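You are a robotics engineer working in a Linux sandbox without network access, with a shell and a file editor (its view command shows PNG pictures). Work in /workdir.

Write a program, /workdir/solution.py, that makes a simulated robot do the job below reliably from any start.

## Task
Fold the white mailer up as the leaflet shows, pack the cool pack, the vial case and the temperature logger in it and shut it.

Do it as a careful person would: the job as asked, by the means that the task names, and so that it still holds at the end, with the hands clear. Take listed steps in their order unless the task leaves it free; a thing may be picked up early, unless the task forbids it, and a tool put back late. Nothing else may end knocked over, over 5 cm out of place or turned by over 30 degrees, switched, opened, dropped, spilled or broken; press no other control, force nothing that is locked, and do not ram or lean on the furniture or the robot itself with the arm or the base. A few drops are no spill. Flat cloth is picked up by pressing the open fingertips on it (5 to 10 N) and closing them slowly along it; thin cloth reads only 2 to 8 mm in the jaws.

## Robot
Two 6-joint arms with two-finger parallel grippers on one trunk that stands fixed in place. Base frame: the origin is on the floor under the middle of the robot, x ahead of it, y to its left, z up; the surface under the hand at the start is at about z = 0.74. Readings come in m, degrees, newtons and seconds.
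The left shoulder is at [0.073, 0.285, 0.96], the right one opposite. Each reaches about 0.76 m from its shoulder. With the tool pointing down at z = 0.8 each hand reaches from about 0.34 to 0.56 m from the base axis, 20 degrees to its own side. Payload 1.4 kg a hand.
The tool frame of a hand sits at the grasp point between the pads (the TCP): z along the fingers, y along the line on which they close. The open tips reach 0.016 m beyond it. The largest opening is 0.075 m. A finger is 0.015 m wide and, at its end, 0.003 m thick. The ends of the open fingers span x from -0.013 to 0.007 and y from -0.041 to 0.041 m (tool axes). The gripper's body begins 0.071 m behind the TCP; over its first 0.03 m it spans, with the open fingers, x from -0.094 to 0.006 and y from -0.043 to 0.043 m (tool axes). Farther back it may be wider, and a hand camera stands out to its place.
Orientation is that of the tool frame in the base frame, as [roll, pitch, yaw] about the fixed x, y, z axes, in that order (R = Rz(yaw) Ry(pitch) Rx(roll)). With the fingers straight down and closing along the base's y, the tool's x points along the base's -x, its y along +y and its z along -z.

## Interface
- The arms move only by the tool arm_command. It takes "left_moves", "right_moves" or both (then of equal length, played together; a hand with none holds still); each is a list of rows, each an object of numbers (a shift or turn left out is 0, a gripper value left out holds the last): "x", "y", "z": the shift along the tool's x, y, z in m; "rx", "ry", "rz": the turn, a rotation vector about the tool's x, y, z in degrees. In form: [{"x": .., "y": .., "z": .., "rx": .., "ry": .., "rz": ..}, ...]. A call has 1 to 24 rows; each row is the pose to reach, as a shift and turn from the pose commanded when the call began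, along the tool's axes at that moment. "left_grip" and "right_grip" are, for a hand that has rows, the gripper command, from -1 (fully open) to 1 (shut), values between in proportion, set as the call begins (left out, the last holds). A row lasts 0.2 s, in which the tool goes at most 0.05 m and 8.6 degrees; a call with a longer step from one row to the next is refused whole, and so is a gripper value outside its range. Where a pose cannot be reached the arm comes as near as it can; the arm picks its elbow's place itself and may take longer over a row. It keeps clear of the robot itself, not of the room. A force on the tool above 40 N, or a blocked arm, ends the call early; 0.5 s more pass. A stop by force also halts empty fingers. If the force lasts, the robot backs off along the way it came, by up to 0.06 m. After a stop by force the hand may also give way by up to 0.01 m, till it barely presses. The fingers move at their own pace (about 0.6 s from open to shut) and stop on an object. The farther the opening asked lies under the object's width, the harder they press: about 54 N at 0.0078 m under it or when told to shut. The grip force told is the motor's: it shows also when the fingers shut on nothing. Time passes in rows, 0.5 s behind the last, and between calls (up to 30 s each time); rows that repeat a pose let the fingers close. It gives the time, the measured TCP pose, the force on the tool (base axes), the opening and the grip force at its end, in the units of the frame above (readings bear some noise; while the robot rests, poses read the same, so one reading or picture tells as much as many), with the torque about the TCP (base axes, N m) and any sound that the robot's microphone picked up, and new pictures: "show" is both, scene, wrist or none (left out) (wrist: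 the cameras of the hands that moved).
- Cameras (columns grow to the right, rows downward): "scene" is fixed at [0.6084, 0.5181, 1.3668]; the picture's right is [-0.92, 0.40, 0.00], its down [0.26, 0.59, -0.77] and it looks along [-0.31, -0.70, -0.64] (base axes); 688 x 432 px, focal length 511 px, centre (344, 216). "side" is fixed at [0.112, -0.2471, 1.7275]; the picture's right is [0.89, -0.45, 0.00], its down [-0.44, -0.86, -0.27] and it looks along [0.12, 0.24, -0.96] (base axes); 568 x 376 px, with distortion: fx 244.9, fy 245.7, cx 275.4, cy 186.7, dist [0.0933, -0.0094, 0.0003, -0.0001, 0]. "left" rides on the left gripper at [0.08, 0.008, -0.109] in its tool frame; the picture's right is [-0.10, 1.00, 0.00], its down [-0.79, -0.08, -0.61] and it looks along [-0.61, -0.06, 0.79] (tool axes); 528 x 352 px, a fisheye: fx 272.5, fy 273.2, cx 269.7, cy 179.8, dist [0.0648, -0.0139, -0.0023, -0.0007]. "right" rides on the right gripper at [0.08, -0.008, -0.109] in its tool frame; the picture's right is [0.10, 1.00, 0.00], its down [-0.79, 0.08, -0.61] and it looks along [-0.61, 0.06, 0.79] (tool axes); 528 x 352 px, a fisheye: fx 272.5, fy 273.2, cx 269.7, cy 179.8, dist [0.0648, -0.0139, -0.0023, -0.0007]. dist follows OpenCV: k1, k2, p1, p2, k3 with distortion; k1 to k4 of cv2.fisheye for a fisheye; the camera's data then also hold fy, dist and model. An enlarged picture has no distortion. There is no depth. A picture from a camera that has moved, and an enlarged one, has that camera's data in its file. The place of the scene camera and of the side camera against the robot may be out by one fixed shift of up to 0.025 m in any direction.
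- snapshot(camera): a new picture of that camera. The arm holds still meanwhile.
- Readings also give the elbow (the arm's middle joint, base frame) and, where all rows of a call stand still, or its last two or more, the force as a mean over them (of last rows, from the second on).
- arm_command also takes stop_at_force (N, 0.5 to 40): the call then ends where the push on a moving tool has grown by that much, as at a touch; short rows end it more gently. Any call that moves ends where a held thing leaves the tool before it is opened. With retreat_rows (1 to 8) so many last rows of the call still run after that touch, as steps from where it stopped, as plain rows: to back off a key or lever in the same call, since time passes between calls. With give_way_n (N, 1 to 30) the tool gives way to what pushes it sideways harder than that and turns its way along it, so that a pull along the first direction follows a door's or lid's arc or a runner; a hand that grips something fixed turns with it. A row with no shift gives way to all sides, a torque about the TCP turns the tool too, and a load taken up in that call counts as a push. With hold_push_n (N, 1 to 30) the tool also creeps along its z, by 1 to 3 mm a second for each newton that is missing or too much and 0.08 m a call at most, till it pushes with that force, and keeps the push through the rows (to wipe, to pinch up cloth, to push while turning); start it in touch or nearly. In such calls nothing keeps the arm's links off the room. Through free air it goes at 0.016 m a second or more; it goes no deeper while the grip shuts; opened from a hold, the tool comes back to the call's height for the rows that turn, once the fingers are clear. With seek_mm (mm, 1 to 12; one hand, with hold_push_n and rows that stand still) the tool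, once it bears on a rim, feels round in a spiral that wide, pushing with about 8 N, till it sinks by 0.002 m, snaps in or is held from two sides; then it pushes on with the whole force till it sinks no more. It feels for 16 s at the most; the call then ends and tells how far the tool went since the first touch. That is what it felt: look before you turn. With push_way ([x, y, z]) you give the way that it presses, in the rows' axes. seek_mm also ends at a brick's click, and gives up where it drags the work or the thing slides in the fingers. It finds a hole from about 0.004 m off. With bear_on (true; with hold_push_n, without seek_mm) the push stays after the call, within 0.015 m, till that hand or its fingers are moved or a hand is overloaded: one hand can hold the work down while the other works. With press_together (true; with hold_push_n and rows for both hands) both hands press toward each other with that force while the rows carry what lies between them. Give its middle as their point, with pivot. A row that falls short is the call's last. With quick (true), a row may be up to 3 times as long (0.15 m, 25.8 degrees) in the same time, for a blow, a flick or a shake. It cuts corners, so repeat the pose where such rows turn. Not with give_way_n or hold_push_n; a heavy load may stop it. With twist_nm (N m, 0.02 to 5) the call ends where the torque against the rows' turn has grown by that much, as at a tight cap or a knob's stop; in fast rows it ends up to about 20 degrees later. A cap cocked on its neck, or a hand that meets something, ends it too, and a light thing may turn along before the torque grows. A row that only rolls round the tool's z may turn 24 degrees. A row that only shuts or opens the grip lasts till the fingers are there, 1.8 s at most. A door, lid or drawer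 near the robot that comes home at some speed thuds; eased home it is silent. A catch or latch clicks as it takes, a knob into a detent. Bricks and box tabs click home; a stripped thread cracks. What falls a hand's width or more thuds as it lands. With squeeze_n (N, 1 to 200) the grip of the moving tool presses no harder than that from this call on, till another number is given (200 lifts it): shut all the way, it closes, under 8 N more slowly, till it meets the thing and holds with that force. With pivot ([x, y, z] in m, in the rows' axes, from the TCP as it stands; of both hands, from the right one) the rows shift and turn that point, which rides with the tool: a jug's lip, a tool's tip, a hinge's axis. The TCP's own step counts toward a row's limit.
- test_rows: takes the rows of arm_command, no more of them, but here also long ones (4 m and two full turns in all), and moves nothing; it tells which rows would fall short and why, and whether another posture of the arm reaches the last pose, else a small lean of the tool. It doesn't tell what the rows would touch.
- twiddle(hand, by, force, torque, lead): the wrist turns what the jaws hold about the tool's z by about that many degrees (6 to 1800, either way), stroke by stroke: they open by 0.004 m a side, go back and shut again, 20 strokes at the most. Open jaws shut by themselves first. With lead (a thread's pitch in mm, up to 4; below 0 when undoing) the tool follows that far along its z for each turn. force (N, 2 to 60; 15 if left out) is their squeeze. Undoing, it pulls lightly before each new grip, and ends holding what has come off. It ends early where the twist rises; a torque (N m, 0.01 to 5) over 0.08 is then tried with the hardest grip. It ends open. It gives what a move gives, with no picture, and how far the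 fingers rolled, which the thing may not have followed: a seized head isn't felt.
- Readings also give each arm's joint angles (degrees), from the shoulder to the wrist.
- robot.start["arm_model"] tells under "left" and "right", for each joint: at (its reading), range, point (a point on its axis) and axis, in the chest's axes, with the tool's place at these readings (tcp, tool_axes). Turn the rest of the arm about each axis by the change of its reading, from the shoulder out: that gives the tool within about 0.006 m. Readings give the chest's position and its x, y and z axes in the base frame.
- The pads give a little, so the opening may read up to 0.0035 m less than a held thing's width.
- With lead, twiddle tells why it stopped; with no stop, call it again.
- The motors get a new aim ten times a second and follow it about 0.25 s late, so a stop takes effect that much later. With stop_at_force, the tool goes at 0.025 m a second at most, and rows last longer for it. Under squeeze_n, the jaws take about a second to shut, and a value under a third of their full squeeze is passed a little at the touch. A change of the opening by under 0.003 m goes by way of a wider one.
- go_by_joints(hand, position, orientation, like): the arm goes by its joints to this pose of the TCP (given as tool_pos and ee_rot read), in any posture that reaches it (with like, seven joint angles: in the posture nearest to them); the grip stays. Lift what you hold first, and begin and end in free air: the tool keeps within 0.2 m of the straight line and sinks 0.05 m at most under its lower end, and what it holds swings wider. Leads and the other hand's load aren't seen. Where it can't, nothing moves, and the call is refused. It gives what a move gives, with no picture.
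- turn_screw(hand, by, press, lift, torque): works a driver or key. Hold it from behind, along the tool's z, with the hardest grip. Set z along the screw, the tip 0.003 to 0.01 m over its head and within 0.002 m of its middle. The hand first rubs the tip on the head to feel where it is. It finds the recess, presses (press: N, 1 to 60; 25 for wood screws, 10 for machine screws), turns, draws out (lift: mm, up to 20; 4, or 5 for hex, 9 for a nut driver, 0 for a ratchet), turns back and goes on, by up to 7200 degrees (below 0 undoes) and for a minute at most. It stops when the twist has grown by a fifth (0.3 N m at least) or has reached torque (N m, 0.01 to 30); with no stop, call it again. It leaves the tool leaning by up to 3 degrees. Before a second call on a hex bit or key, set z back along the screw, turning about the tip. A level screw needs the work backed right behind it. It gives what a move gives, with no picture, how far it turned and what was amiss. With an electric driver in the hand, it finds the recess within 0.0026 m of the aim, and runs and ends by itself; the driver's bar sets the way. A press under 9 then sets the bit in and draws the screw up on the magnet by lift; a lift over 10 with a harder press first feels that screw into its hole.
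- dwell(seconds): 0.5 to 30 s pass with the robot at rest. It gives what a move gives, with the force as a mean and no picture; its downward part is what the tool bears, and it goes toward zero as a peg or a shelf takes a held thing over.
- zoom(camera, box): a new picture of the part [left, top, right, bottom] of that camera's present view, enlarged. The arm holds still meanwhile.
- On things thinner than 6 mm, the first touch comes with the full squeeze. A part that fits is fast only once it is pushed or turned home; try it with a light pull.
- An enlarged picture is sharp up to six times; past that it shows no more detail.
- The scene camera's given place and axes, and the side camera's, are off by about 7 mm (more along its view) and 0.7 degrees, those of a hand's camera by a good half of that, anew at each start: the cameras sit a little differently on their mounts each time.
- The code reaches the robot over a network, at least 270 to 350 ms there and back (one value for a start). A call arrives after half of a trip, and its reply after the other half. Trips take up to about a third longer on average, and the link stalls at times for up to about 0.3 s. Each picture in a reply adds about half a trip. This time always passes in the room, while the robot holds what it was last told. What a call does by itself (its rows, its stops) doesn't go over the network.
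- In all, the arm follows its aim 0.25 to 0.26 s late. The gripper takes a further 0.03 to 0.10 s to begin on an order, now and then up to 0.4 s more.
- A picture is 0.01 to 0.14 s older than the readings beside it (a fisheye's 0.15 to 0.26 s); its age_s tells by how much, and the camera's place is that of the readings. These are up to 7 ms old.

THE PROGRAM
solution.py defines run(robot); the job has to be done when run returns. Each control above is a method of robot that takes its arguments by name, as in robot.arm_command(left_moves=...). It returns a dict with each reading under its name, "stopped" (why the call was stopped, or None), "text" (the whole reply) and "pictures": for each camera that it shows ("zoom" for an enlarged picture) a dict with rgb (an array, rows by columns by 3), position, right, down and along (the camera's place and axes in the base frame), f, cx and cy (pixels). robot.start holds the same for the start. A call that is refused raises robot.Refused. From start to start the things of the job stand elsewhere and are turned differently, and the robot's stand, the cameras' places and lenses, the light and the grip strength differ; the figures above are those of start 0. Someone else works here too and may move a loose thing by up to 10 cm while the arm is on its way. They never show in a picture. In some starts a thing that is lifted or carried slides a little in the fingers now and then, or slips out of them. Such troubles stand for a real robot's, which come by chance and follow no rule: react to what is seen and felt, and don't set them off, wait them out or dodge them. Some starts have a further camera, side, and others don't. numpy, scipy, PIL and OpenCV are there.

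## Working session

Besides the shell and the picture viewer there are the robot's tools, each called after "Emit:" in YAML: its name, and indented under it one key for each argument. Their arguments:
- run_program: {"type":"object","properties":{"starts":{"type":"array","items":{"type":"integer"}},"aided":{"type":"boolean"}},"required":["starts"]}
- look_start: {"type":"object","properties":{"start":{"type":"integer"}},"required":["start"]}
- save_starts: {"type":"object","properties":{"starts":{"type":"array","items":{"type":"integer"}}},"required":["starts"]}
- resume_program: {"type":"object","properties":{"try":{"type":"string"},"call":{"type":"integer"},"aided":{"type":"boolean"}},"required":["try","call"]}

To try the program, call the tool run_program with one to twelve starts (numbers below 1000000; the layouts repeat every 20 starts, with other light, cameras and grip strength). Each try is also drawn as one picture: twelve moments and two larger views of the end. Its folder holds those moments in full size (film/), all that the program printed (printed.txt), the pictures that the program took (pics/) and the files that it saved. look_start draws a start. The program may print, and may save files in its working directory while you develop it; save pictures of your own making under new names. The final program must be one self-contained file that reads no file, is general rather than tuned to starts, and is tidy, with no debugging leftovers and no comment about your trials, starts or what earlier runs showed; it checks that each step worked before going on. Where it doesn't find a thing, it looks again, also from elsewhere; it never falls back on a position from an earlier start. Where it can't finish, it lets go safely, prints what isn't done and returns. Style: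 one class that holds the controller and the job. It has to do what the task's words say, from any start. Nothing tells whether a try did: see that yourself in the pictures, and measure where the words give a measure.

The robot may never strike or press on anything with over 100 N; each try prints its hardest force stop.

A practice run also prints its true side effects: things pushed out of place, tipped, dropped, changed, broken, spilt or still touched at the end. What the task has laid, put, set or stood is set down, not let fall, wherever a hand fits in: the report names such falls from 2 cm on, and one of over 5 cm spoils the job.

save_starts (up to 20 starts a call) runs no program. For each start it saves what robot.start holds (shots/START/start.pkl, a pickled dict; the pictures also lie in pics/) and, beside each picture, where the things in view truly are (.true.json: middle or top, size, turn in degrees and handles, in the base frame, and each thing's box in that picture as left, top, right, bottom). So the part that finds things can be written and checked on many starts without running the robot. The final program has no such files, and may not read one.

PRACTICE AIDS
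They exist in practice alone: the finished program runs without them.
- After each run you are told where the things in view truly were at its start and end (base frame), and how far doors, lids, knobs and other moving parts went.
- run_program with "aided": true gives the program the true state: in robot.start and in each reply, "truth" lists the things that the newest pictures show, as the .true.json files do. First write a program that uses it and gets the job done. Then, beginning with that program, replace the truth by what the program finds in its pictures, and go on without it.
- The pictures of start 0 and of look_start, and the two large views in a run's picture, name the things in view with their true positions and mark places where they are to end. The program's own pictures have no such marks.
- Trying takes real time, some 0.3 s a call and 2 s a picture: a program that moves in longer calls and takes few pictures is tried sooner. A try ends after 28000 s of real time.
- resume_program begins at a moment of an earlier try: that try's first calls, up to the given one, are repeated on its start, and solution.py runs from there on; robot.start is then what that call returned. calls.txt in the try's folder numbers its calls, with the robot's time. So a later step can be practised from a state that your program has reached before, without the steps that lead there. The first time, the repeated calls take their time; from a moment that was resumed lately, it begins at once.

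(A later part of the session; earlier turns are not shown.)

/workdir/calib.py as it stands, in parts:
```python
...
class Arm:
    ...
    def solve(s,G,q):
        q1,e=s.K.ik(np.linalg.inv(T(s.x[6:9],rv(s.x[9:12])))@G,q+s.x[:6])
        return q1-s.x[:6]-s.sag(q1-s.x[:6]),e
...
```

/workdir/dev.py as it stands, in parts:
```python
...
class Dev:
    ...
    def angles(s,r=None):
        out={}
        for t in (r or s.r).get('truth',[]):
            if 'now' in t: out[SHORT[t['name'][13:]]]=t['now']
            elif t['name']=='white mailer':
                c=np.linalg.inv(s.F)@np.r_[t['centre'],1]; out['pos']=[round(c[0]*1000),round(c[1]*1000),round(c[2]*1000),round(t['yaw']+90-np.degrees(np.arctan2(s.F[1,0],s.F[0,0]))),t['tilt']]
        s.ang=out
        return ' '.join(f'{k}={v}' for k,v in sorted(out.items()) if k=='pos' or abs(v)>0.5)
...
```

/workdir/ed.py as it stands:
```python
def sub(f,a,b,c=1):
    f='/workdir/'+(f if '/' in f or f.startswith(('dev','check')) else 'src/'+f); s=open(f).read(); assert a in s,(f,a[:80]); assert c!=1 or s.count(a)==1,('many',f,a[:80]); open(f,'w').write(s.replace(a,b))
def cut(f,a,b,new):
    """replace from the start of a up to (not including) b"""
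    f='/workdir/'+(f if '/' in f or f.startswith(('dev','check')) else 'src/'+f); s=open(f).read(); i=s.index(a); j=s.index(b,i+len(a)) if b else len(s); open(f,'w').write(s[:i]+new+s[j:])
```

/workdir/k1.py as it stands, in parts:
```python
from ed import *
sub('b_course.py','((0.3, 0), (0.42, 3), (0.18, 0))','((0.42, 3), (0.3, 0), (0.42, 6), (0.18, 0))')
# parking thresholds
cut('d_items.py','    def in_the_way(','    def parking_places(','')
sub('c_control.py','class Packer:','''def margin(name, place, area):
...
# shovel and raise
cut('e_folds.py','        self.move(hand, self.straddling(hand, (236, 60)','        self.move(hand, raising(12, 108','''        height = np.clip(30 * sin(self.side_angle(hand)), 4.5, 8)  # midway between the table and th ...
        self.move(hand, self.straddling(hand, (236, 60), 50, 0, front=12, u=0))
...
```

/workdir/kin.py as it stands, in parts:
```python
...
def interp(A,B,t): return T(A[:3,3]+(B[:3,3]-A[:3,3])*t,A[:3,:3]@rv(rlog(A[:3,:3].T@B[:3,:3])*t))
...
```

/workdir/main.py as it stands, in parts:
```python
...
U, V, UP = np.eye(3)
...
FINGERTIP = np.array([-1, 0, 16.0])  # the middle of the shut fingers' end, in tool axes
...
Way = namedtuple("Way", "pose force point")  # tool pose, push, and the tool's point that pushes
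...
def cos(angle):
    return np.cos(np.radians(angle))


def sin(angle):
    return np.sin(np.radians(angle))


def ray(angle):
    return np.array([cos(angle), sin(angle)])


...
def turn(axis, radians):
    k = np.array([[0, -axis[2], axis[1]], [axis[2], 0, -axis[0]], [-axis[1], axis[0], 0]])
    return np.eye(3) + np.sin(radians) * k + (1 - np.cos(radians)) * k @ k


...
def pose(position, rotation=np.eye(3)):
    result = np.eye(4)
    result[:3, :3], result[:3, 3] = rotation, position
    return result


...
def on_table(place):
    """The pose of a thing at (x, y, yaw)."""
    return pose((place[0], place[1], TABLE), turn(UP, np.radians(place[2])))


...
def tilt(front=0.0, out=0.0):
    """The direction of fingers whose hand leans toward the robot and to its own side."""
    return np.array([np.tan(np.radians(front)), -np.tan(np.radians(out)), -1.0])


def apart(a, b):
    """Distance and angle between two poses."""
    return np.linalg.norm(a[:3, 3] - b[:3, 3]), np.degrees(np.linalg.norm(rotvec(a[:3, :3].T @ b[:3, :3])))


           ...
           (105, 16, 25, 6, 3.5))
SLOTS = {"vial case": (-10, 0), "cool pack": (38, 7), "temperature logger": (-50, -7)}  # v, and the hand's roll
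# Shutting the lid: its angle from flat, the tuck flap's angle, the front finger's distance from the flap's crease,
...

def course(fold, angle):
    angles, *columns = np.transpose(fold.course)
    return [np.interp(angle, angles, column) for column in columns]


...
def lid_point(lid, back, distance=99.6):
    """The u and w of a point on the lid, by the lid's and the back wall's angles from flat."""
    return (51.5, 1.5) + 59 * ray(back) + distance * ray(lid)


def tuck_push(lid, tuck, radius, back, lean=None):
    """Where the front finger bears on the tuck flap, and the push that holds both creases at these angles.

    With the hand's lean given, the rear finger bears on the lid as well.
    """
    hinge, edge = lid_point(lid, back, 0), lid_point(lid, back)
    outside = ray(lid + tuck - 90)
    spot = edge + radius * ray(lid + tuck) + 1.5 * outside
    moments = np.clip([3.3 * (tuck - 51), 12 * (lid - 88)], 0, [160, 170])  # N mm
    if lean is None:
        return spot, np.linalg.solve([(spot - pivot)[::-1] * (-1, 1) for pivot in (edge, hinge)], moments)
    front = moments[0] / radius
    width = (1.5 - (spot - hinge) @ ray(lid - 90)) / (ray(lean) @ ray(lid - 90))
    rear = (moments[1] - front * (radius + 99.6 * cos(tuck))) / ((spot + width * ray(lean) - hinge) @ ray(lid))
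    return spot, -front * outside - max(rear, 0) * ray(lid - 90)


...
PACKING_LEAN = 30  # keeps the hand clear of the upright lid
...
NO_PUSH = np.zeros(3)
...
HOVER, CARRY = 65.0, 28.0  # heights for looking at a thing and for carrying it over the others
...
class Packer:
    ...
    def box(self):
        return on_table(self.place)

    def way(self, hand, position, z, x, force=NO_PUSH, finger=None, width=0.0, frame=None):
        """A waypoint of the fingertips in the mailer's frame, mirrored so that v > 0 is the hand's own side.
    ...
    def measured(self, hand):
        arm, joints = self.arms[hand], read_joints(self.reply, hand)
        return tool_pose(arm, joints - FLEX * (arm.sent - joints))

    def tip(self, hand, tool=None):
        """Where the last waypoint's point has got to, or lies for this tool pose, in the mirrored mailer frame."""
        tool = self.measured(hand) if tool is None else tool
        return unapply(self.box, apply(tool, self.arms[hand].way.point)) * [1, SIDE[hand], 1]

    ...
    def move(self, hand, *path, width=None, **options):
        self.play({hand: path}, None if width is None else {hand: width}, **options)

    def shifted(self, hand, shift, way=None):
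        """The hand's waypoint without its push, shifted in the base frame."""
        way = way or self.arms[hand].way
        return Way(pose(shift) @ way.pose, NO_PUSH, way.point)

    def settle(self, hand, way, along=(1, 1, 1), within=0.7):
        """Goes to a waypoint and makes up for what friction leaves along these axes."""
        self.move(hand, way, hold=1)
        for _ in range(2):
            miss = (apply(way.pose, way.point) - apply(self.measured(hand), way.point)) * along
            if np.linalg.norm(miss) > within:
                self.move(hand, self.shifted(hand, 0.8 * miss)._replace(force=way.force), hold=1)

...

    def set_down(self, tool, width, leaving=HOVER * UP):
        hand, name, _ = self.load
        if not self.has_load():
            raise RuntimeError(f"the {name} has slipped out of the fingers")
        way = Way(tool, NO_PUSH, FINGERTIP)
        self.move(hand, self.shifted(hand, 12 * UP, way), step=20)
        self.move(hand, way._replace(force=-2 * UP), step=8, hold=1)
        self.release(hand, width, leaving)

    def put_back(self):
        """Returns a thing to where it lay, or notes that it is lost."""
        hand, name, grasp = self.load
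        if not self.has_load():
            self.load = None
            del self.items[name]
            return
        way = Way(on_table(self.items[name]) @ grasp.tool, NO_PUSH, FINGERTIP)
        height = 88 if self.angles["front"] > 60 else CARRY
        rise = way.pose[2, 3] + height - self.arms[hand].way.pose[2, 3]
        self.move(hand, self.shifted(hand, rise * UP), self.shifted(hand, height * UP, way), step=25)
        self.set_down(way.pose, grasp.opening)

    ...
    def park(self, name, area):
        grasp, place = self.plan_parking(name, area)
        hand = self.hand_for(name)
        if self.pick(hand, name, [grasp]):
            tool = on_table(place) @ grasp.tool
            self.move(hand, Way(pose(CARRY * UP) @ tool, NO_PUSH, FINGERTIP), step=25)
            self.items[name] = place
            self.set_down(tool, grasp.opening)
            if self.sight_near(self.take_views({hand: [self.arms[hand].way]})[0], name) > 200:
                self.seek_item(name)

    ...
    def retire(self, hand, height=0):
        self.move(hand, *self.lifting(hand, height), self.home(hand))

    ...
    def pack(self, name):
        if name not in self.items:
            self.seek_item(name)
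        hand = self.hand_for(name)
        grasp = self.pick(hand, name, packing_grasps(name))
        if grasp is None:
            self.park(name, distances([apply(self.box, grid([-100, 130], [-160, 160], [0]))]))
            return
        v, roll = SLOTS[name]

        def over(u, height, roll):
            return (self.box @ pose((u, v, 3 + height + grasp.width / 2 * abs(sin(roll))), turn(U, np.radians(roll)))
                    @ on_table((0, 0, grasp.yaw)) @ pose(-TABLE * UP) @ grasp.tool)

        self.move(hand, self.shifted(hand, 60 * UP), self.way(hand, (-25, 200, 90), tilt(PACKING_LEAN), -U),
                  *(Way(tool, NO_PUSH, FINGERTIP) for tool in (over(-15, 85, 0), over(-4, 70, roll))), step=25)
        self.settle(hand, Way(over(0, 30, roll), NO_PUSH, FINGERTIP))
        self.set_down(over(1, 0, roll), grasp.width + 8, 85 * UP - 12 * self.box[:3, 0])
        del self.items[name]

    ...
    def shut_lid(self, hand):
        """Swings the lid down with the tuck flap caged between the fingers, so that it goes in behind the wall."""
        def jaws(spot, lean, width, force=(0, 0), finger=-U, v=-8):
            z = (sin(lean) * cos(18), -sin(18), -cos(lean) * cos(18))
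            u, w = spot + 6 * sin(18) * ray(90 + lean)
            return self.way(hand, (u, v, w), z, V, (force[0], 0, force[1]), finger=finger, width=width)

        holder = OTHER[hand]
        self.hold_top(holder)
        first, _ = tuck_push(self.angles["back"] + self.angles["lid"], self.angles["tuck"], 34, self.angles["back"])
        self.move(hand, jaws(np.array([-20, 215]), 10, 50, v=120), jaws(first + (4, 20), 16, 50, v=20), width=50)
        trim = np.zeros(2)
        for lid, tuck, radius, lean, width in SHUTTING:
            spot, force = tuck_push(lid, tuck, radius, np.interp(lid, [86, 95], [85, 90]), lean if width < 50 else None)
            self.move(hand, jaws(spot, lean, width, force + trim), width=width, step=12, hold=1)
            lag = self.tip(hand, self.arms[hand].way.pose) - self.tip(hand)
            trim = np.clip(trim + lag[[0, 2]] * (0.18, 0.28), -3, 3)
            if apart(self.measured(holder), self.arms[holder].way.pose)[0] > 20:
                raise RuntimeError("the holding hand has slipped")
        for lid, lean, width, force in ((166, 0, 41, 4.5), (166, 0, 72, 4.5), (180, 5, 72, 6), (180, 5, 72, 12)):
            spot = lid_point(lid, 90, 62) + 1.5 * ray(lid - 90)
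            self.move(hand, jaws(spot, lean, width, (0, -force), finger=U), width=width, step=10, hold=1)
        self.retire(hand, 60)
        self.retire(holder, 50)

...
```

```bash
cd /workdir; python - <<'E'
from ed import *
cut('b_course.py','SLOTS = {','\n\n\ndef course','''# Where each thing is lowered (v), where it is slid to, and the hand's roll that keeps the fingers off the side wall.
SLOTS = {"cool pack": (38, 38, 7), "vial case": (-18, -4, 0), "temperature logger": (-52, -52, -8)}
# Shutting the lid: its angle from flat, the tuck flap's angle, the front finger's distance from the flap's crease,
# and whether the rear finger bears on the lid's back. Once the flap is bent enough, the hand turns with the lid.
SHUTTING = ((86, 55, 40, False), (95, 64, 40, False), (105, 73, 40, False), (115, 80, 39, False), (123, 86, 38, False),
            (130, 93, 36, True), (136, 103, 34, True), (141, 111, 32, True), (144, 114, 31.5, True),
            (148, 114, 31.5, True), (152, 114, 31.5, True), (157, 114, 31.5, True))
# Pressing it home with the rear finger: the lid's angle, the hand's lean, the jaws' width and the push.
PRESSING = ((161, 20, 47, 4.5), (166, 11, 55, 4.5), (171, 4, 64, 5), (180, 4, 72, 7), (180, 4, 72, 12))''')
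cut('b_course.py','def tuck_push(',None,'''def tuck_push(lid, tuck, radius, caged, rest):
    """The front finger's place, the hand's lean, the jaws' width and the push that hold lid and flap at these angles.

    The creases are slack at the angles in `rest`.
    """
    back = np.interp(lid, [86, 95], [85, 90])
    hinge, edge = lid_point(lid, back, 0), lid_point(lid, back)
    outside, width = ray(lid + tuck - 90), 41 if caged else 50
    spot = edge + radius * ray(lid + tuck) + 1.5 * outside
    depth = 1.5 - (spot - hinge) @ ray(lid - 90)
    lean = max(9, lid - 90 - np.degrees(np.arccos(depth / width)) + (0 if caged else 6))
    moments = np.clip([3.3 * (tuck - rest[1]), 12 * (lid - rest[0])], 0, [160, 170])  # N mm
    push = np.linalg.solve([(spot - pivot)[::-1] * (-1, 1) for pivot in (edge, hinge)], moments)
    front = moments[0] / radius
    rear = (moments[1] - front * (radius + 99.6 * cos(tuck))) / ((spot + width * ray(lean) - hinge) @ ray(lid))
    return spot, lean, width, -front * outside - rear * ray(lid - 90) if caged and rear > 0 else push
''')
cut('e_folds.py','        first, _ = tuck_push(','        self.retire(hand, 60)','''        start, bent = self.angles["back"] + self.angles["lid"], self.angles["tuck"]
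        rest = 89 + self.angles["lid"], bent + 2
        first, lean, width, _ = tuck_push(start, bent, 40, False, rest)
        self.move(hand, jaws(np.array([-20, 215]), 10, width, v=120),
                  jaws(first + 20 * ray(start + bent - 70), lean + 6, width, v=10), width=width)
        trim = np.zeros(2)
        for lid, tuck, radius, caged in SHUTTING:
            if tuck < bent:
                continue
            spot, lean, width, force = tuck_push(max(lid, start + 1), tuck, radius, caged, rest)
            self.move(hand, jaws(spot, lean, width, force + trim), width=width, step=12, hold=1)
            lag = self.tip(hand, self.arms[hand].way.pose) - self.tip(hand)
            trim = np.clip(trim + lag[[0, 2]] * (0.16, 0.22), -3, 3)
            if apart(self.measured(holder), self.arms[holder].way.pose)[0] > 20:
                raise RuntimeError("the holding hand has slipped")
        for lid, lean, width, force in PRESSING:
            normal = ray(lid - 90)
            self.move(hand, jaws(lid_point(lid, 90, 62) + 1.5 * normal, lean, width, -force * normal, finger=U),
                      width=width, step=14, hold=1)
''')
cut('e_folds.py','        v, roll = SLOTS[name]','        del self.items[name]','''        entry, slot, roll = SLOTS[name]

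        def over(u, v, height, roll):
            place = pose((u, v, 3 + height + grasp.width / 2 * abs(sin(roll))), turn(U, np.radians(roll)))
            return Way(self.box @ place @ pose(NO_PUSH, turn(UP, np.radians(grasp.yaw))) @ grasp.tool, NO_PUSH, FINGERTIP)

        self.move(hand, self.shifted(hand, 60 * UP), self.way(hand, (-25, 200, 90), tilt(PACKING_LEAN), -U),
                  over(-15, entry, 85, 0), over(-4, entry, 70, roll), step=25)
        self.settle(hand, over(0, entry, 30, roll))
        if entry != slot:
            self.move(hand, over(2, entry, 4, roll), step=12)
        self.set_down(over(3, slot, 0, roll), grasp.width + 8, 85 * UP - 12 * self.box[:3, 0], 3 if entry != slot else 12)
''')
sub('d_items.py','''    def set_down(self, tool, width, leaving=HOVER * UP):''','''    def set_down(self, way, width, leaving=HOVER * UP, over=12):''')
sub('d_items.py','''        way = Way(tool, NO_PUSH, FINGERTIP)
        self.move(hand, self.shifted(hand, 12 * UP, way), step=20)''','''        self.move(hand, self.shifted(hand, over * UP, way), step=20)''')
sub('d_items.py','self.set_down(way.pose, grasp.opening)','self.set_down(way, grasp.opening)')
sub('d_items.py','''            tool = on_table(place) @ grasp.tool
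            self.move(hand, Way(pose(CARRY * UP) @ tool, NO_PUSH, FINGERTIP), step=25)
            self.items[name] = place
            self.set_down(tool, grasp.opening)''','''            way = Way(on_table(place) @ grasp.tool, NO_PUSH, FINGERTIP)
            self.move(hand, self.shifted(hand, CARRY * UP, way), step=25)
            self.items[name] = place
            self.set_down(way, grasp.opening)''')
E
./build.sh; cat > t1.py <<'E'
from main import *
np.set_printoptions(precision=1,suppress=True)
for start,rest in ((84,(89,50)),(143,(141,62))):
  for lid,tuck,r,c in SHUTTING:
    if tuck<rest[1]-2: continue
    lid=max(lid,start+1); spot,lean,w,F=tuck_push(lid,tuck,r,c,rest); rear=spot+w*ray(lean)-lid_point(lid,90,0)
    print(lid,tuck,spot,round(lean),w,F,'c',round(rear@ray(lid)),'gap',round(rear@ray(lid-90)-1.5),'tip',lid_point(lid,90)+53*ray(lid+tuck))
E
python t1.py; python check.py shut,pack "[(395,0,0),(385,-45,4),(405,20,-4)]" 2>&1 | tail
```

```text
86 55 [ 33.4 186. ] 9 50 [ 0.1 -0.7] c 135 gap 20 tip [ 17.3 193.2]
95 64 [  6.  175.5] 9 50 [-0.2 -1.2] c 122 gap 13 tip [ -6.7 178.7]
105 73 [-14.2 159.6] 9 50 [-0.5 -1.9] c 108 gap 10 tip [-27.2 158.6]
115 80 [-28.7 142.1] 9 50 [ 0.4 -2.5] c 94 gap 8 tip [-41.8 137.1]
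123 86 [-36.7 126.9] 9 50 [ 1.2 -2.9] c 83 gap 6 tip [-49.1 118.3]
130 93 [-39.9 113.3] 16 41 [ 2.2 -3.3] c 83 gap 0 tip [-51.3 100.7]
136 103 [-38.9 101.3] 15 41 [ 2.9 -3.6] c 72 gap 0 tip [-47.4  84.3]
141 111 [-37.2  93.2] 12 41 [ 2.9 -3.8] c 64 gap 0 tip [-42.3  72.8]
144 114 [-37.1  88.5] 13 41 [ 2.9 -3.9] c 61 gap 0 tip [-40.1  67.2]
148 114 [-38.8  82.3] 17 41 [ 3.2 -3.7] c 61 gap 0 tip [-40.3  60.8]
152 114 [-40.1  75.9] 21 41 [ 3.4 -3.5] c 61 gap 0 tip [-40.1  54.4]
157 114 [-41.1  67.9] 26 41 [ 3.7 -3.2] c 61 gap 0 tip [-39.3  46.4]
144 64 [-65.1 101.6] 17 50 [-0.1 -0.3] c 89 gap 3 tip [-75.9  94.2]
144 73 [-61.9  96.2] 22 50 [ 0.8 -0.6] c 86 gap 3 tip [-71.4  87.1]
144 80 [-58.2  93. ] 22 50 [ 1.4 -0.8] c 82 gap 3 tip [-67.2  82.2]
144 86 [-54.7  90.9] 22 50 [ 2.  -0.9] c 77 gap 3 tip [-63.1  78.4]
144 93 [-49.9  89.7] 30 41 [ 2.7 -1.1] c 83 gap 0 tip [-57.9  74.6]
144 103 [-43.7  88.3] 23 41 [ 3.7 -1.5] c 72 gap 0 tip [-49.8  70.3]
144 111 [-38.8  88.5] 15 41 [ 4.3 -2. ] c 64 gap 0 tip [-42.8  67.8]
144 114 [-37.1  88.5] 13 41 [ 4.2 -2.1] c 61 gap 0 tip [-40.1  67.2]
148 114 [-38.8  82.3] 17 41 [ 3.9 -2.5] c 61 gap 0 tip [-40.3  60.8]
152 114 [-40.1  75.9] 21 41 [ 3.7 -2.9] c 61 gap 0 tip [-40.1  54.4]
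157 114 [-41.1  67.9] 26 41 [ 3.7 -3.2] c 61 gap 0 tip [-39.3  46.4]
shut joint 20 elbow 46 plat 64 arms 53 behind -50 left -289 table 86 card 81
pack joint 29 elbow 89 plat 49 arms 53 behind -52 left -466 table 62 card 19
       left -466 pack:1602  (385, -45, 4)
```

```bash
cd /workdir; awk '$1>=188 || /look /' runs/058_start2/log.txt | sed -n '/^188/,$p' | grep -E 'look \[|fold_side|right_side|raise_side|right_wall|heard' | cut -c1-210 | head -60
```

```text
  look [395.9 -37.3   0.6] err [-0.3 -0.2  0.2] sh 0.81 7s F=80 B=93 lid=-3 Lfe=-37 Lbe=-35 Li=11 Rfe=-36 Rbe=-35 Rw=12/9 Ri=17
  look [390.5 -25.6  -6.4] err [-0.1  0.   0.2] sh 0.74 8s F=80 B=78 lid=-2 Lfe=-37 Lbe=-35 Li=11 Rfe=69 Rbe=93 Rw=13 Ri=17 amiss ['Rfe']
  look [395.8 -35.1  -1.2] err [-0.   0.7 -0.1] sh 0.76 2s F=81 B=79 lid=-2 Lfe=-38 Lbe=-35 Li=11 Rfe=68 Rbe=93 Rw=12 Ri=17 amiss ['Lfe']
  look [396.8 -36.6  -1.3] err [-0.1  0.2 -0.2] sh 0.79 5s F=81 B=79 lid=-2 Lfe=-37 Lbe=-36 Li=11 Rfe=83 Rbe=93 Rw=12 Ri=17
257 right_wall:1333 r [32.  71.  36.6] e[ 3.5 -1.   4.2] w36 |  
258 right_wall:1334 r [30.7 87.6 34.8] e[ 2.3 -0.9  2.3] w3 g16 | Rbe=89 dp[ 2.6  2.9 -1.3]
259 right_wall:1335 r [29.2 88.2 33.9] e[ 7.2 -0.3  7.5] F[ 0. -0. -7.] w3 g14 | B=88 F=82 dp[ 3.7  2.9 -2.1]
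260 right_wall:1336 r [30.6 89.3 32.9] e[7.1 0.8 4.7] w3 g15 | B=86 dp[ 4.4  2.9 -2. ]
261 right_wall:1337 r [27.4 89.2 29.8] e[3.9 0.7 1.7] w36 |  dp[ 4.4  2.9 -2. ]
262 right_wall:1338 r [23.8 72.5 75.5] e[ 0.3  0.5 -2.7] w36 |  dp[ 4.4  2.9 -2. ]
263 right_wall:1333 r [-23.8  72.6  34.4] e[3.6 0.6 4. ] w36 |  dp[ 4.4  2.9 -2. ]
264 right_wall:1334 r [-25.   89.9  32.5] e[2.3 1.4 2.1] w3 g23 | Rfe=88 dp[-1.3  2.6  1.7]
265 right_wall:1335 r [-20.1  89.6  27.4] e[2.  1.1 4.4] F[ 0. -0. -7.] w3 g23 | F=93 dp[-1.3  2.6  1.7]
266 right_wall:1336 r [-22.3  88.4  28.6] e[ 1.2 -0.1  3.2] w3 g23 | F=90 dp[-1.3  2.3  1.7]
267 right_wall:1337 r [-22.9  88.4  28.5] e[ 0.6 -0.1  3.1] w37 | Rfe=84 F=88 dp[-1.3  2.3  1.7]
268 right_wall:1338 r [-21.8  72.8  72.8] e[ 1.7  0.8 -2.6] w37 |  dp[-1.3  2.3  1.7]
  look [397.8 -36.4  -1.2] err [-0.4  0.4  0.2] sh 0.77 5s F=89 B=85 lid=-2 Lfe=86 Lbe=87 Li=11 Rfe=84 Rbe=93/89 Rw=12 Ri=17
301 right_wall:1333 r [28.2 72.1 33.8] e[2.4 0.1 3.4] w36 |  
302 right_wall:1334 r [25.7 90.1 31. ] e[-0.1  1.6  0.6] w3 g14 | Rbe=90 
303 right_wall:1335 r [28.6 88.8 33.1] e[6.6 0.3 6.7] F[ 0. -0. -7.] w3 g14 | B=87 F=90 
304 right_wall:1336 r [30.5 90.1 32.8] e[7.  1.6 4.6] w3 g14 | B=85 F=88 
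305 right_wall:1337 r [26.7 88.9 29.3] e[3.2 0.4 1.2] w36 |  
306 right_wall:1338 r [22.7 73.2 75.4] e[-0.8  1.2 -2.7] w36 |  
311 raise_side:1531 l [  0.6 237.5  62.9] e[0.6 0.5 2.1] (r e[2.3 0.5 2.1] f[ 0.2 -0.3 15. ]) |  
312 raise_side:1532 l [ -1.7 231.4   9.2] e[-1.7  0.3  2.2] |  
313 raise_side:1532 l [ -1.9 231.4   6.3] e[-1.9  0.3  1.1] |  
314 raise_side:1533 l [ -2.1 208.9   3.6] e[-2.1  1.9 -1.7] |  
315 raise_side:1534 l [  8.9 173.8  66.2] e[-1.1  1.7 -1.7] F[-0.  -0.6  0.8] | Li=27 Lt=10 Lo=26 dp[ 1.5  1.4 -0.2]
316 raise_side:1536 l [ 11.5 149.9  82.4] e[1.5 0.2 1.4] F[-0.  -0.8  0.6] w64 | Lo=46 dp[ 1.5  1.4 -0.2]
317 raise_side:1537 l [ 17.7 111.8  78.8] e[-0.3  0.8  4. ] F[ 0.  -1.   0.2] w64 | Lt=5 Li=18 Lo=78 Lfe=88 
318 raise_side:1538 l [16.2 92.9 83.7] e[-1.8 -3.1  5.4] F[-0. -2.  0.] w64 | Lo=90 Lbe=90 Lfe=90 
319 raise_side:1538 l [15.7 91.6 82.4] e[-2.3 -4.4  8.3] F[ 0. -2.  0.] w64 | Lt=7 Li=20 
320 raise_side:1538 l [16.5 90.1 81.5] e[-1.5 -5.8 10.7] F[ 0. -2.  0.] w64 | Lt=10 Li=23 dp[ 1.8  1.  -0.5]
321 fold_side:1564 l [17.1 84.3 80.7] e[-0.9 -5.4  4.1] F[-0.  -5.4 -4.5] w64 | Lt=18 Li=30 dp[ 1.8  1.  -0.5]
322 fold_side:1564 l [16.3 82.1 78.3] e[-1.7 -3.5  4.5] F[ 0.  -4.4 -5.6] w64 | Lt=26 dp[ 1.8  1.  -0.5]
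323 fold_side:1564 l [16.6 77.6 71.5] e[-1.4 -3.1  1.6] F[ 0.  -3.  -5.6] w65 | Lt=53 dp[ 1.8  1.  -0.5]
324 fold_side:1564 l [16.1 76.7 60.1] e[-1.9 -0.5 -3.9] F[-0.  -1.9 -6.4] w65 | Lt=94 Li=27 dp[ 1.8  1.  -0.5]
325 fold_side:1564 l [15.3 74.3 55.8] e[-2.7 -1.2 -2.8] F[ 0.  -0.6 -6.9] w64 | Lt=96 Li=35 dp[ 1.8  1.  -0.5]
326 fold_side:1564 l [12.5 76.9 46.2] e[-5.5  2.2 -8.1] F[-0.   0.6 -6.9] w64 g2 | Li=59 dp[ 1.8  1.  -0.5]
327 fold_side:1569 l [ 9.1 53.1 47.8] e[-8.9 -1.2 -5.1] F[ 0.  -1.9 -2.3] w50 | Li=40 Lt=82 Lo=85 Lfe=89 Lbe=89 dp[ 1.5  1.1 -0.2]
328 fold_side:1569 l [ 9.1 54.  40.9] e[-8.9 -1.  -4.6] F[ 0.  -1.6 -2. ] w44 | Li=45 Lo=87 Lt=86 dp[ 1.5  1.1 -0.2]
329 fold_side:1569 l [11.2 55.3 32.1] e[-6.8 -2.9 -1.7] F[-0.  -1.5 -1.3] w40 | Li=47 Lo=89 Lt=93 dp[ 1.6  1.1 -0.3]
330 fold_side:1571 l [17.1 81.6 25. ] e[-0.9 -4.2  1.2] w19 g21 | Li=80 Lt=86 dp[ 2.1  0.7 -0.5]
331 fold_side:1573 l [16.6 86.  24.7] e[-1.4  0.7  1.9] w9 g23 | Li=110 Lo=90 Lt=70 dp[ 2.4  0.7 -0.8]
335 fold_side:1576 l [19.  73.6 26.8] e[  1.  -11.2   3.9] F[ 0.  0. -4.] w10 g28 | Li=106 Lt=74 Lbe=90 Lfe=90 dp[ 5.2 -7.3 -1. ]
336 fold_side:1576 l [21.3 58.4 28.6] e[  3.3 -25.9   5.9] F[ 0.  0. -6.] w11 g27 | Li=104 Lt=77 dp[  7.5 -21.3  -1. ] z(3, 2)
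337 fold_side:1576 l [21.7 49.8 22.1] e[  3.7 -34.2  -0.5] F[ 0.  0. -9.] w14 g27 | Li=94 Lt=86 dp[  9.6 -32.3  -0.7] heard: click
338 fold_side:1579 l [19.2 82.1 24.7] e[ 1.2 -3.2  1.8] w9 g23 | Li=96 Lt=84 dp[ 4.4 -3.6 -0.3]
339 fold_side:1580 l [19.1 82.8 24.4] e[ 1.1 -2.5  1.5] w35 |  dp[ 4.3 -3.6 -0.8]
  look [401.4 -40.   -1.9] err [-0.9 -0.3  0.2] sh 0.69 32s F=89 B=84 lid=-2 Lfe=110/89 Lbe=87 Lo=89 Lt=89/84 Li=56/96 Rfe=83 Rbe=89 Rw=13 Ri=17 amiss ['Lo', 'Li']
343 right_wall:1333 r [28.8 71.7 32.2] e[ 2.9 -0.3  1.8] w36 |  
344 right_wall:1334 r [28.2 88.2 30.9] e[ 2.4 -0.3  0.5] w3 g15 | Rbe=88 dp[ 6.1  4.1 -3.4]
345 right_wall:1335 r [28.3 87.6 33.2] e[ 6.3 -0.9  6.8] F[ 0. -0. -7.] w3 g15 | Ro=1 B=89 F=89 dp[ 6.8  3.6 -3.9] z(3, 1)
346 right_wall:1336 r [29.7 89.2 31.5] e[6.2 0.7 3.3] w3 g15 |  dp[ 6.9  4.1 -4.1]
347 right_wall:1337 r [26.4 89.8 28.5] e[2.9 1.3 0.3] w36 | Rfe=82 dp[ 6.8  4.4 -3.8]
348 right_wall:1338 r [25.1 72.9 75.1] e[ 1.6  0.9 -3.1] w36 |  dp[ 6.8  4.4 -3.8]
353 right_side:1550 l [ -7.5 113.6 106.2] e[ 2.8 -0.5  2.4] w36 |  dp[5.9 2.4 0.4]
354 right_side:1551 l [19.9 69.6 74.1] e[ 1.9  2.4 -0.6] F[ 0.  -2.  -0.1] w36 | Lt=83 dp[6.2 2.4 0.1]
355 fold_side:1564 l [-0.8 77.2 45.7] e[-18.8   0.  -18.3] F[ 0.  -1.9 -6.4] w36 |  dp[6.2 2.4 0.1]
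356 fold_side:1564 l [-0.7 76.3 42.6] e[-18.7   0.8 -16. ] F[-0.  -0.6 -6.9] w36 |  dp[6.2 2.3 0.2]
```

```bash
cd /workdir && ls && wc -l src/*.py && cat build.sh && cat solution.py && cat devwrap.py
```

```text
__pycache__
body.py
build.sh
cal9.pkl
calib.py
cam.py
check.py
dev.py
devwrap.py
dg.sh
ed.py
exp1.py
exp2.py
exp3.py
fake.py
gapinfo.py
geo.py
items.json
job.py
k1.py
k2.py
k3.py
k4.py
k5.py
kin.py
kpfit.py
last.sh
look.py
mail.py
main.py
model.py
pics
poses.json
q1.py
q10.py
q2.py
q3.py
q4.py
q5.py
q6.py
q7.py
q8.py
q9.py
rect.py
runs
s1.py
s2.py
s3.py
s4.py
s5.py
s6.py
s7.py
s8.py
sheet.py
shots
solution.py
src
start0
t1.py
t2.py
t3.py
t4.py
t5.py
t6.py
t7.py
t8.py
t9.py
top.py
top2.py
v
x9.pkl
  298 src/a_base.py
   71 src/b_course.py
  323 src/b_vision.py
  363 src/c_control.py
  252 src/d_items.py
  372 src/e_folds.py
   98 src/f_job.py
    4 src/z_run.py
 1781 total
#!/bin/bash
cat /workdir/src/[a-z]_*.py > /workdir/main.py
import sys; sys.path.insert(0,'/workdir')
from devwrap import *
def run(robot):
    run_all(robot)
# logging subclass of the real program (development only)
import sys, pickle, json, os, time, traceback, inspect
sys.path.insert(0,'/workdir')
import numpy as np, cv2
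import main
from main import *
np.set_printoptions(precision=1,suppress=True,linewidth=200)
SH={'front wall':'front','back wall':'back','lid':'lid','tuck flap':'tuck'}
for s_ in HANDS:
    for n,k in (('front ear','front ear'),('back ear','back ear'),('outer wall','wall'),('wall top','top'),('inner wall','inner'),('lid wing','wing')): SH[s_+' '+n]=s_+' '+k
AB={'front':'F','back':'B','lid':'lid','tuck':'tuck'}
for s_ in HANDS:
    for n,k in (('front ear','fe'),('back ear','be'),('wall','o'),('top','t'),('inner','i'),('wing','w')): AB[s_+' '+n]=s_[0].upper()+k
PV={'front wall':(-51.5,0),'back wall':(51.5,0),'left outer wall':(0,93.4),'right outer wall':(0,-93.4)}
def read_truth(r):
    ang={}; items={}; P=[];Q=[]; yaw=None; extra=None
    for t in r.get('truth') or []:
        n=t['name']
        if 'now' in t and n[13:] in SH: ang[SH[n[13:]]]=t['now']
        if n=='white mailer': P.append((0,0));Q.append(t['centre'][:2]); yaw=np.radians(t['yaw']+90); extra=(round(t['centre'][2]*1000-741),t.get('tilt'))
        if n[13:] in PV and 'pivot' in t: P.append(PV[n[13:]]);Q.append(t['pivot'][:2])
        if n in ITEMS: items[n]=np.r_[np.array(t['centre'][:2])*1000,t['yaw']+90,t['centre'][2]*1000-740,t.get('tilt',0)]
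    place=None
    if len(P)>1 or yaw is not None:
        P=np.array(P,float);Q=np.array(Q)*1000; p=P-P.mean(0); q=Q-Q.mean(0)
        if len(P)>2 or yaw is None: yaw=np.arctan2((p[:,0]*q[:,1]-p[:,1]*q[:,0]).sum(),(p*q).sum())
        place=np.r_[Q.mean(0)-turn(UP,yaw)[:2,:2]@P.mean(0),np.degrees(yaw)]
    return place,ang,items,extra
class Counter:
    def __init__(s,robot,d): s.r=robot; s.d=d; s.start=robot.start; s.Refused=robot.Refused
    def __getattr__(s,name):
        f=getattr(s.r,name)
        def g(**a):
            r=f(**a); s.d.n+=1; s.d.seen(r); return r
        return g
def fmt(ang,thr=0.6): return ' '.join(f'{AB[k]}={v:.0f}' for k,v in ang.items() if abs(v)>thr)
class Dev(Packer):
    def __init__(s,robot,state=None):
        s.n=0; s.out=open('log.txt','w'); s.tplace=None; s.tang={}; s.titems={}; s.textra=None; s.fresh={}; s.gauge=np.eye(4); s.shown={}
        s.data=[]; s.shots=[]; s.t0=time.time(); s.ims=[]; s.states={}
        if state:
            s.robot=Counter(robot,s); s.reply=robot.start
            s.__dict__.update(pickle.load(open(f'/workdir/runs/{state[0]}/state.pkl','rb'))[state[1]]); s.seen(robot.start); s.load=None; s.attempt=0; s.adrift=getattr(s,"adrift",set())
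        else: s.seen(robot.start); super().__init__(Counter(robot,s))
    def log(s,*a): print(*a,file=s.out,flush=True)
    def mark(s,name=''):
        skip=('send','robot','reply','out','data','shots','ims','states','t0','views')
        s.states[s.n]=pickle.loads(pickle.dumps({k:v for k,v in s.__dict__.items() if k not in skip}))
        pickle.dump(s.states,open('state.pkl','wb')); s.log(f'== {s.n} {name} t={s.reply.get("t")} real={time.time()-s.t0:.0f}')
    def seen(s,r):
        p,a,i,e=read_truth(r); s.fresh=a
        if p is not None: s.tplace=p
        s.tang.update(a); s.titems.update(i); s.textra=e
    def true_place(s,p=None):
        M=s.gauge@on_table(s.tplace if p is None else p); return np.r_[M[:2,3],np.degrees(np.arctan2(M[1,0],M[0,0]))]
    def caller(s):
        names=[f.function+':'+str(f.lineno) for f in inspect.stack(0)[2:8] if f.function not in('play','move','settle','take_views','<listcomp>','<lambda>','snap')]
        return names[0] if names else ''
    def send(s,rows,options):
        super().send(rows,options); r=s.reply; o=[]
        for h in HANDS:
            if h not in rows[0]:
                a=s.arms[h]
                if a.way.force.any():
                    e=((apply(s.measured(h),a.way.point)-apply(a.way.pose,a.way.point))@s.box[:3,:3])*[1,SIDE[h],1]
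                    if np.abs(e-s.__dict__.get('lasthold',0)).max()>1.5: o.append(f'({h[0]} e{e} f{np.array(r[h+"_wrist_force"])})'); s.lasthold=e
                continue
            a=s.arms[h]; e=apply(s.measured(h),a.way.point)-apply(a.way.pose,a.way.point); m=np.array([1,SIDE[h],1])
            o.append(f'{h[0]} {s.tip(h)} e{(e@s.box[:3,:3])*m}'+(f' F{(a.way.force@s.box[:3,:3])*m}' if a.way.force.any() else '')+(f' w{s.opening(h):.0f}' if s.opening(h)>0.5 else '')+(f' g{r[h+"_gripper_force"]:.0f}' if r[h+'_gripper_force']>2 and s.opening(h)>0.5 else ''))
            s.data.append((s.n,h,a.sent,read_joints(r,h),a.way.force,r[h+'_wrist_force'],rows[-2][h][2] if len(rows)>1 else None))
        ch={k:v for k,v in s.fresh.items() if abs(v-s.shown.get(k,0))>1}; s.shown.update(ch)
        d=''
        if s.tplace is not None and s.place.any():
            dp=s.true_place()-s.place
            if np.abs(dp).max()>1.5: d=f'dp{dp}'
            if s.textra and (abs(s.textra[0])>2): d+=f' z{s.textra}'
        extra=[k+': '+str(v) for k,v in r.items() if not (k in('t','text','stopped','truth','pictures') or k.startswith(('left_','right_','chest')) or 'allow a turn' in k or 'stops so far' in k)]
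        s.log(s.n,s.caller(),*o,'|',fmt(ch,-1),d,*extra)
    def view(s,hand):
        v=super().view(hand); p=s.reply['pictures'][hand]
        s.shots.append(dict(n=s.n,hand=hand,picture=p,joints=v.joints,camera=v.camera,tplace=s.tplace,gauge=s.gauge,tang=dict(s.tang),fresh=dict(s.fresh),titems=dict(s.titems),place=np.array(s.place),angles=dict(s.angles),who=s.caller()))
        return v
    def sight_blank(s,view,place):
        r=super().sight_blank(view,place)
        if r is None: s.log('  no sight',view.hand)
        return r
    def calibrate(s,views):
        t=time.time(); s.log('coarse',s.place,'true',s.tplace)
        if not super().calibrate(views): s.log('NOT CALIBRATED'); return False
        for h,a in s.arms.items():
            x=a.errors; E=[]
            for seen in s.blank_sightings[-1][1]:
                if seen.hand==h:
                    A=s.box@seen.camera@np.linalg.inv(camera_mount(a)); B=tool_pose(a,seen.joints); E.append(np.r_[B[:3,3]-A[:3,3],apart(A,B)[1]])
            s.log(' ',h,np.degrees(x[:6]),x[6:9],np.degrees(x[9:12]),x[12:15],np.degrees(x[15:18]),round(x[18],2),'rms',np.sqrt(np.mean(np.square(E),0)),'tips',np.nanstd(s.fingertips[h],0).ravel())
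        s.log('place',s.place,'true',s.tplace,f'{time.time()-t:.1f}s')
        if s.tplace is not None: s.gauge=s.box@np.linalg.inv(on_table(s.tplace))
        return True
    def sight_near(s,view,name):
        r=super().sight_near(view,name); s.log_items([name]); return r
    def find_items(s,views,names):
        super().find_items(views,names); s.log_items(names)
    def fit_state(s,views,expected):
        t=time.time(); f=super().fit_state(views,expected)
        def show(n):
            a=f.angles[n]; t=s.tang.get(n,0)
            return f"{AB[n]}={a:.0f}"+(f"/{t:.0f}{'' if n in s.fresh else '?'}" if abs(a-t)>2.5 else '')
        s.log('  look',f.place,'err',f.place-s.true_place() if s.tplace is not None else '',f'sh {f.share:.2f} {time.time()-t:.0f}s',*[show(n) for n in HINGES if max(abs(f.angles[n]),abs(s.tang.get(n,0)))>2.5],*(['amiss',[AB.get(n,n) for n in f.amiss]] if f.amiss else []))
        s.shots[-1].update(expected=expected,fit=f)
        return f
    def look(s,*a,**k):
        r=super().look(*a,**k); s.mark('look'); return r
    def clear_hands(s):
        s.log('  clear_hands',sys.exc_info()[1]); super().clear_hands()
    def log_items(s,names):
        for n in names:
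            t=s.true_place(s.titems[n][:3]) if n in s.titems else None; e=None
            if t is not None and n in s.items: e=s.items[n]-t; e[2]=(e[2]+90)%180-90
            s.log('  item',n,s.items.get(n),'err',e)
    def map_table(s,views):
        super().map_table(views); s.log('near',s.near,'far',s.far,'left',s.left); cv2.imwrite('room.png',np.clip(s.room[::-1,::-1]*3+(s.room[::-1,::-1]>0)*60,0,255).astype(np.uint8))
    def save(s):
        pickle.dump(s.data,open('data.pkl','wb')); pickle.dump(s.shots,open('shots.pkl','wb')); s.mark('end')
    def guarded(s,f):
        try: f()
        except Exception: s.log(traceback.format_exc())
        s.save()

def find_state(robot):
    import glob,re
    t=robot.start['t']
    if t<1: return None
    for f in sorted(glob.glob('/workdir/runs/*/log.txt'))[::-1]:
        for n,tt in re.findall(r'^== (\d+) .* t=([\d.]+) ',open(f).read(),re.M):
            if abs(float(tt)-t)<0.05: return f.split('/')[-2],int(n)
    raise Exception('no state for t=%s'%t)
def run_all(robot,only=None):
    state=find_state(robot); d=Dev(robot,state); d.log('state',state)
    def job():
        steps=[d.prepare,d.lift_lid,d.pry_walls,d.raise_walls,d.turn_ears,d.lock_sides,d.pack_all,d.turn_flaps,d.shut]
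        if state: steps=steps[5 if max(d.angles[h+' wall'] for h in HANDS)>30 else 4 if d.angles['back']>70 else 1:]
        for step in steps:
            step(); d.mark(step.__name__); d.save()
            if step.__name__==only: break
    d.guarded(job)
```

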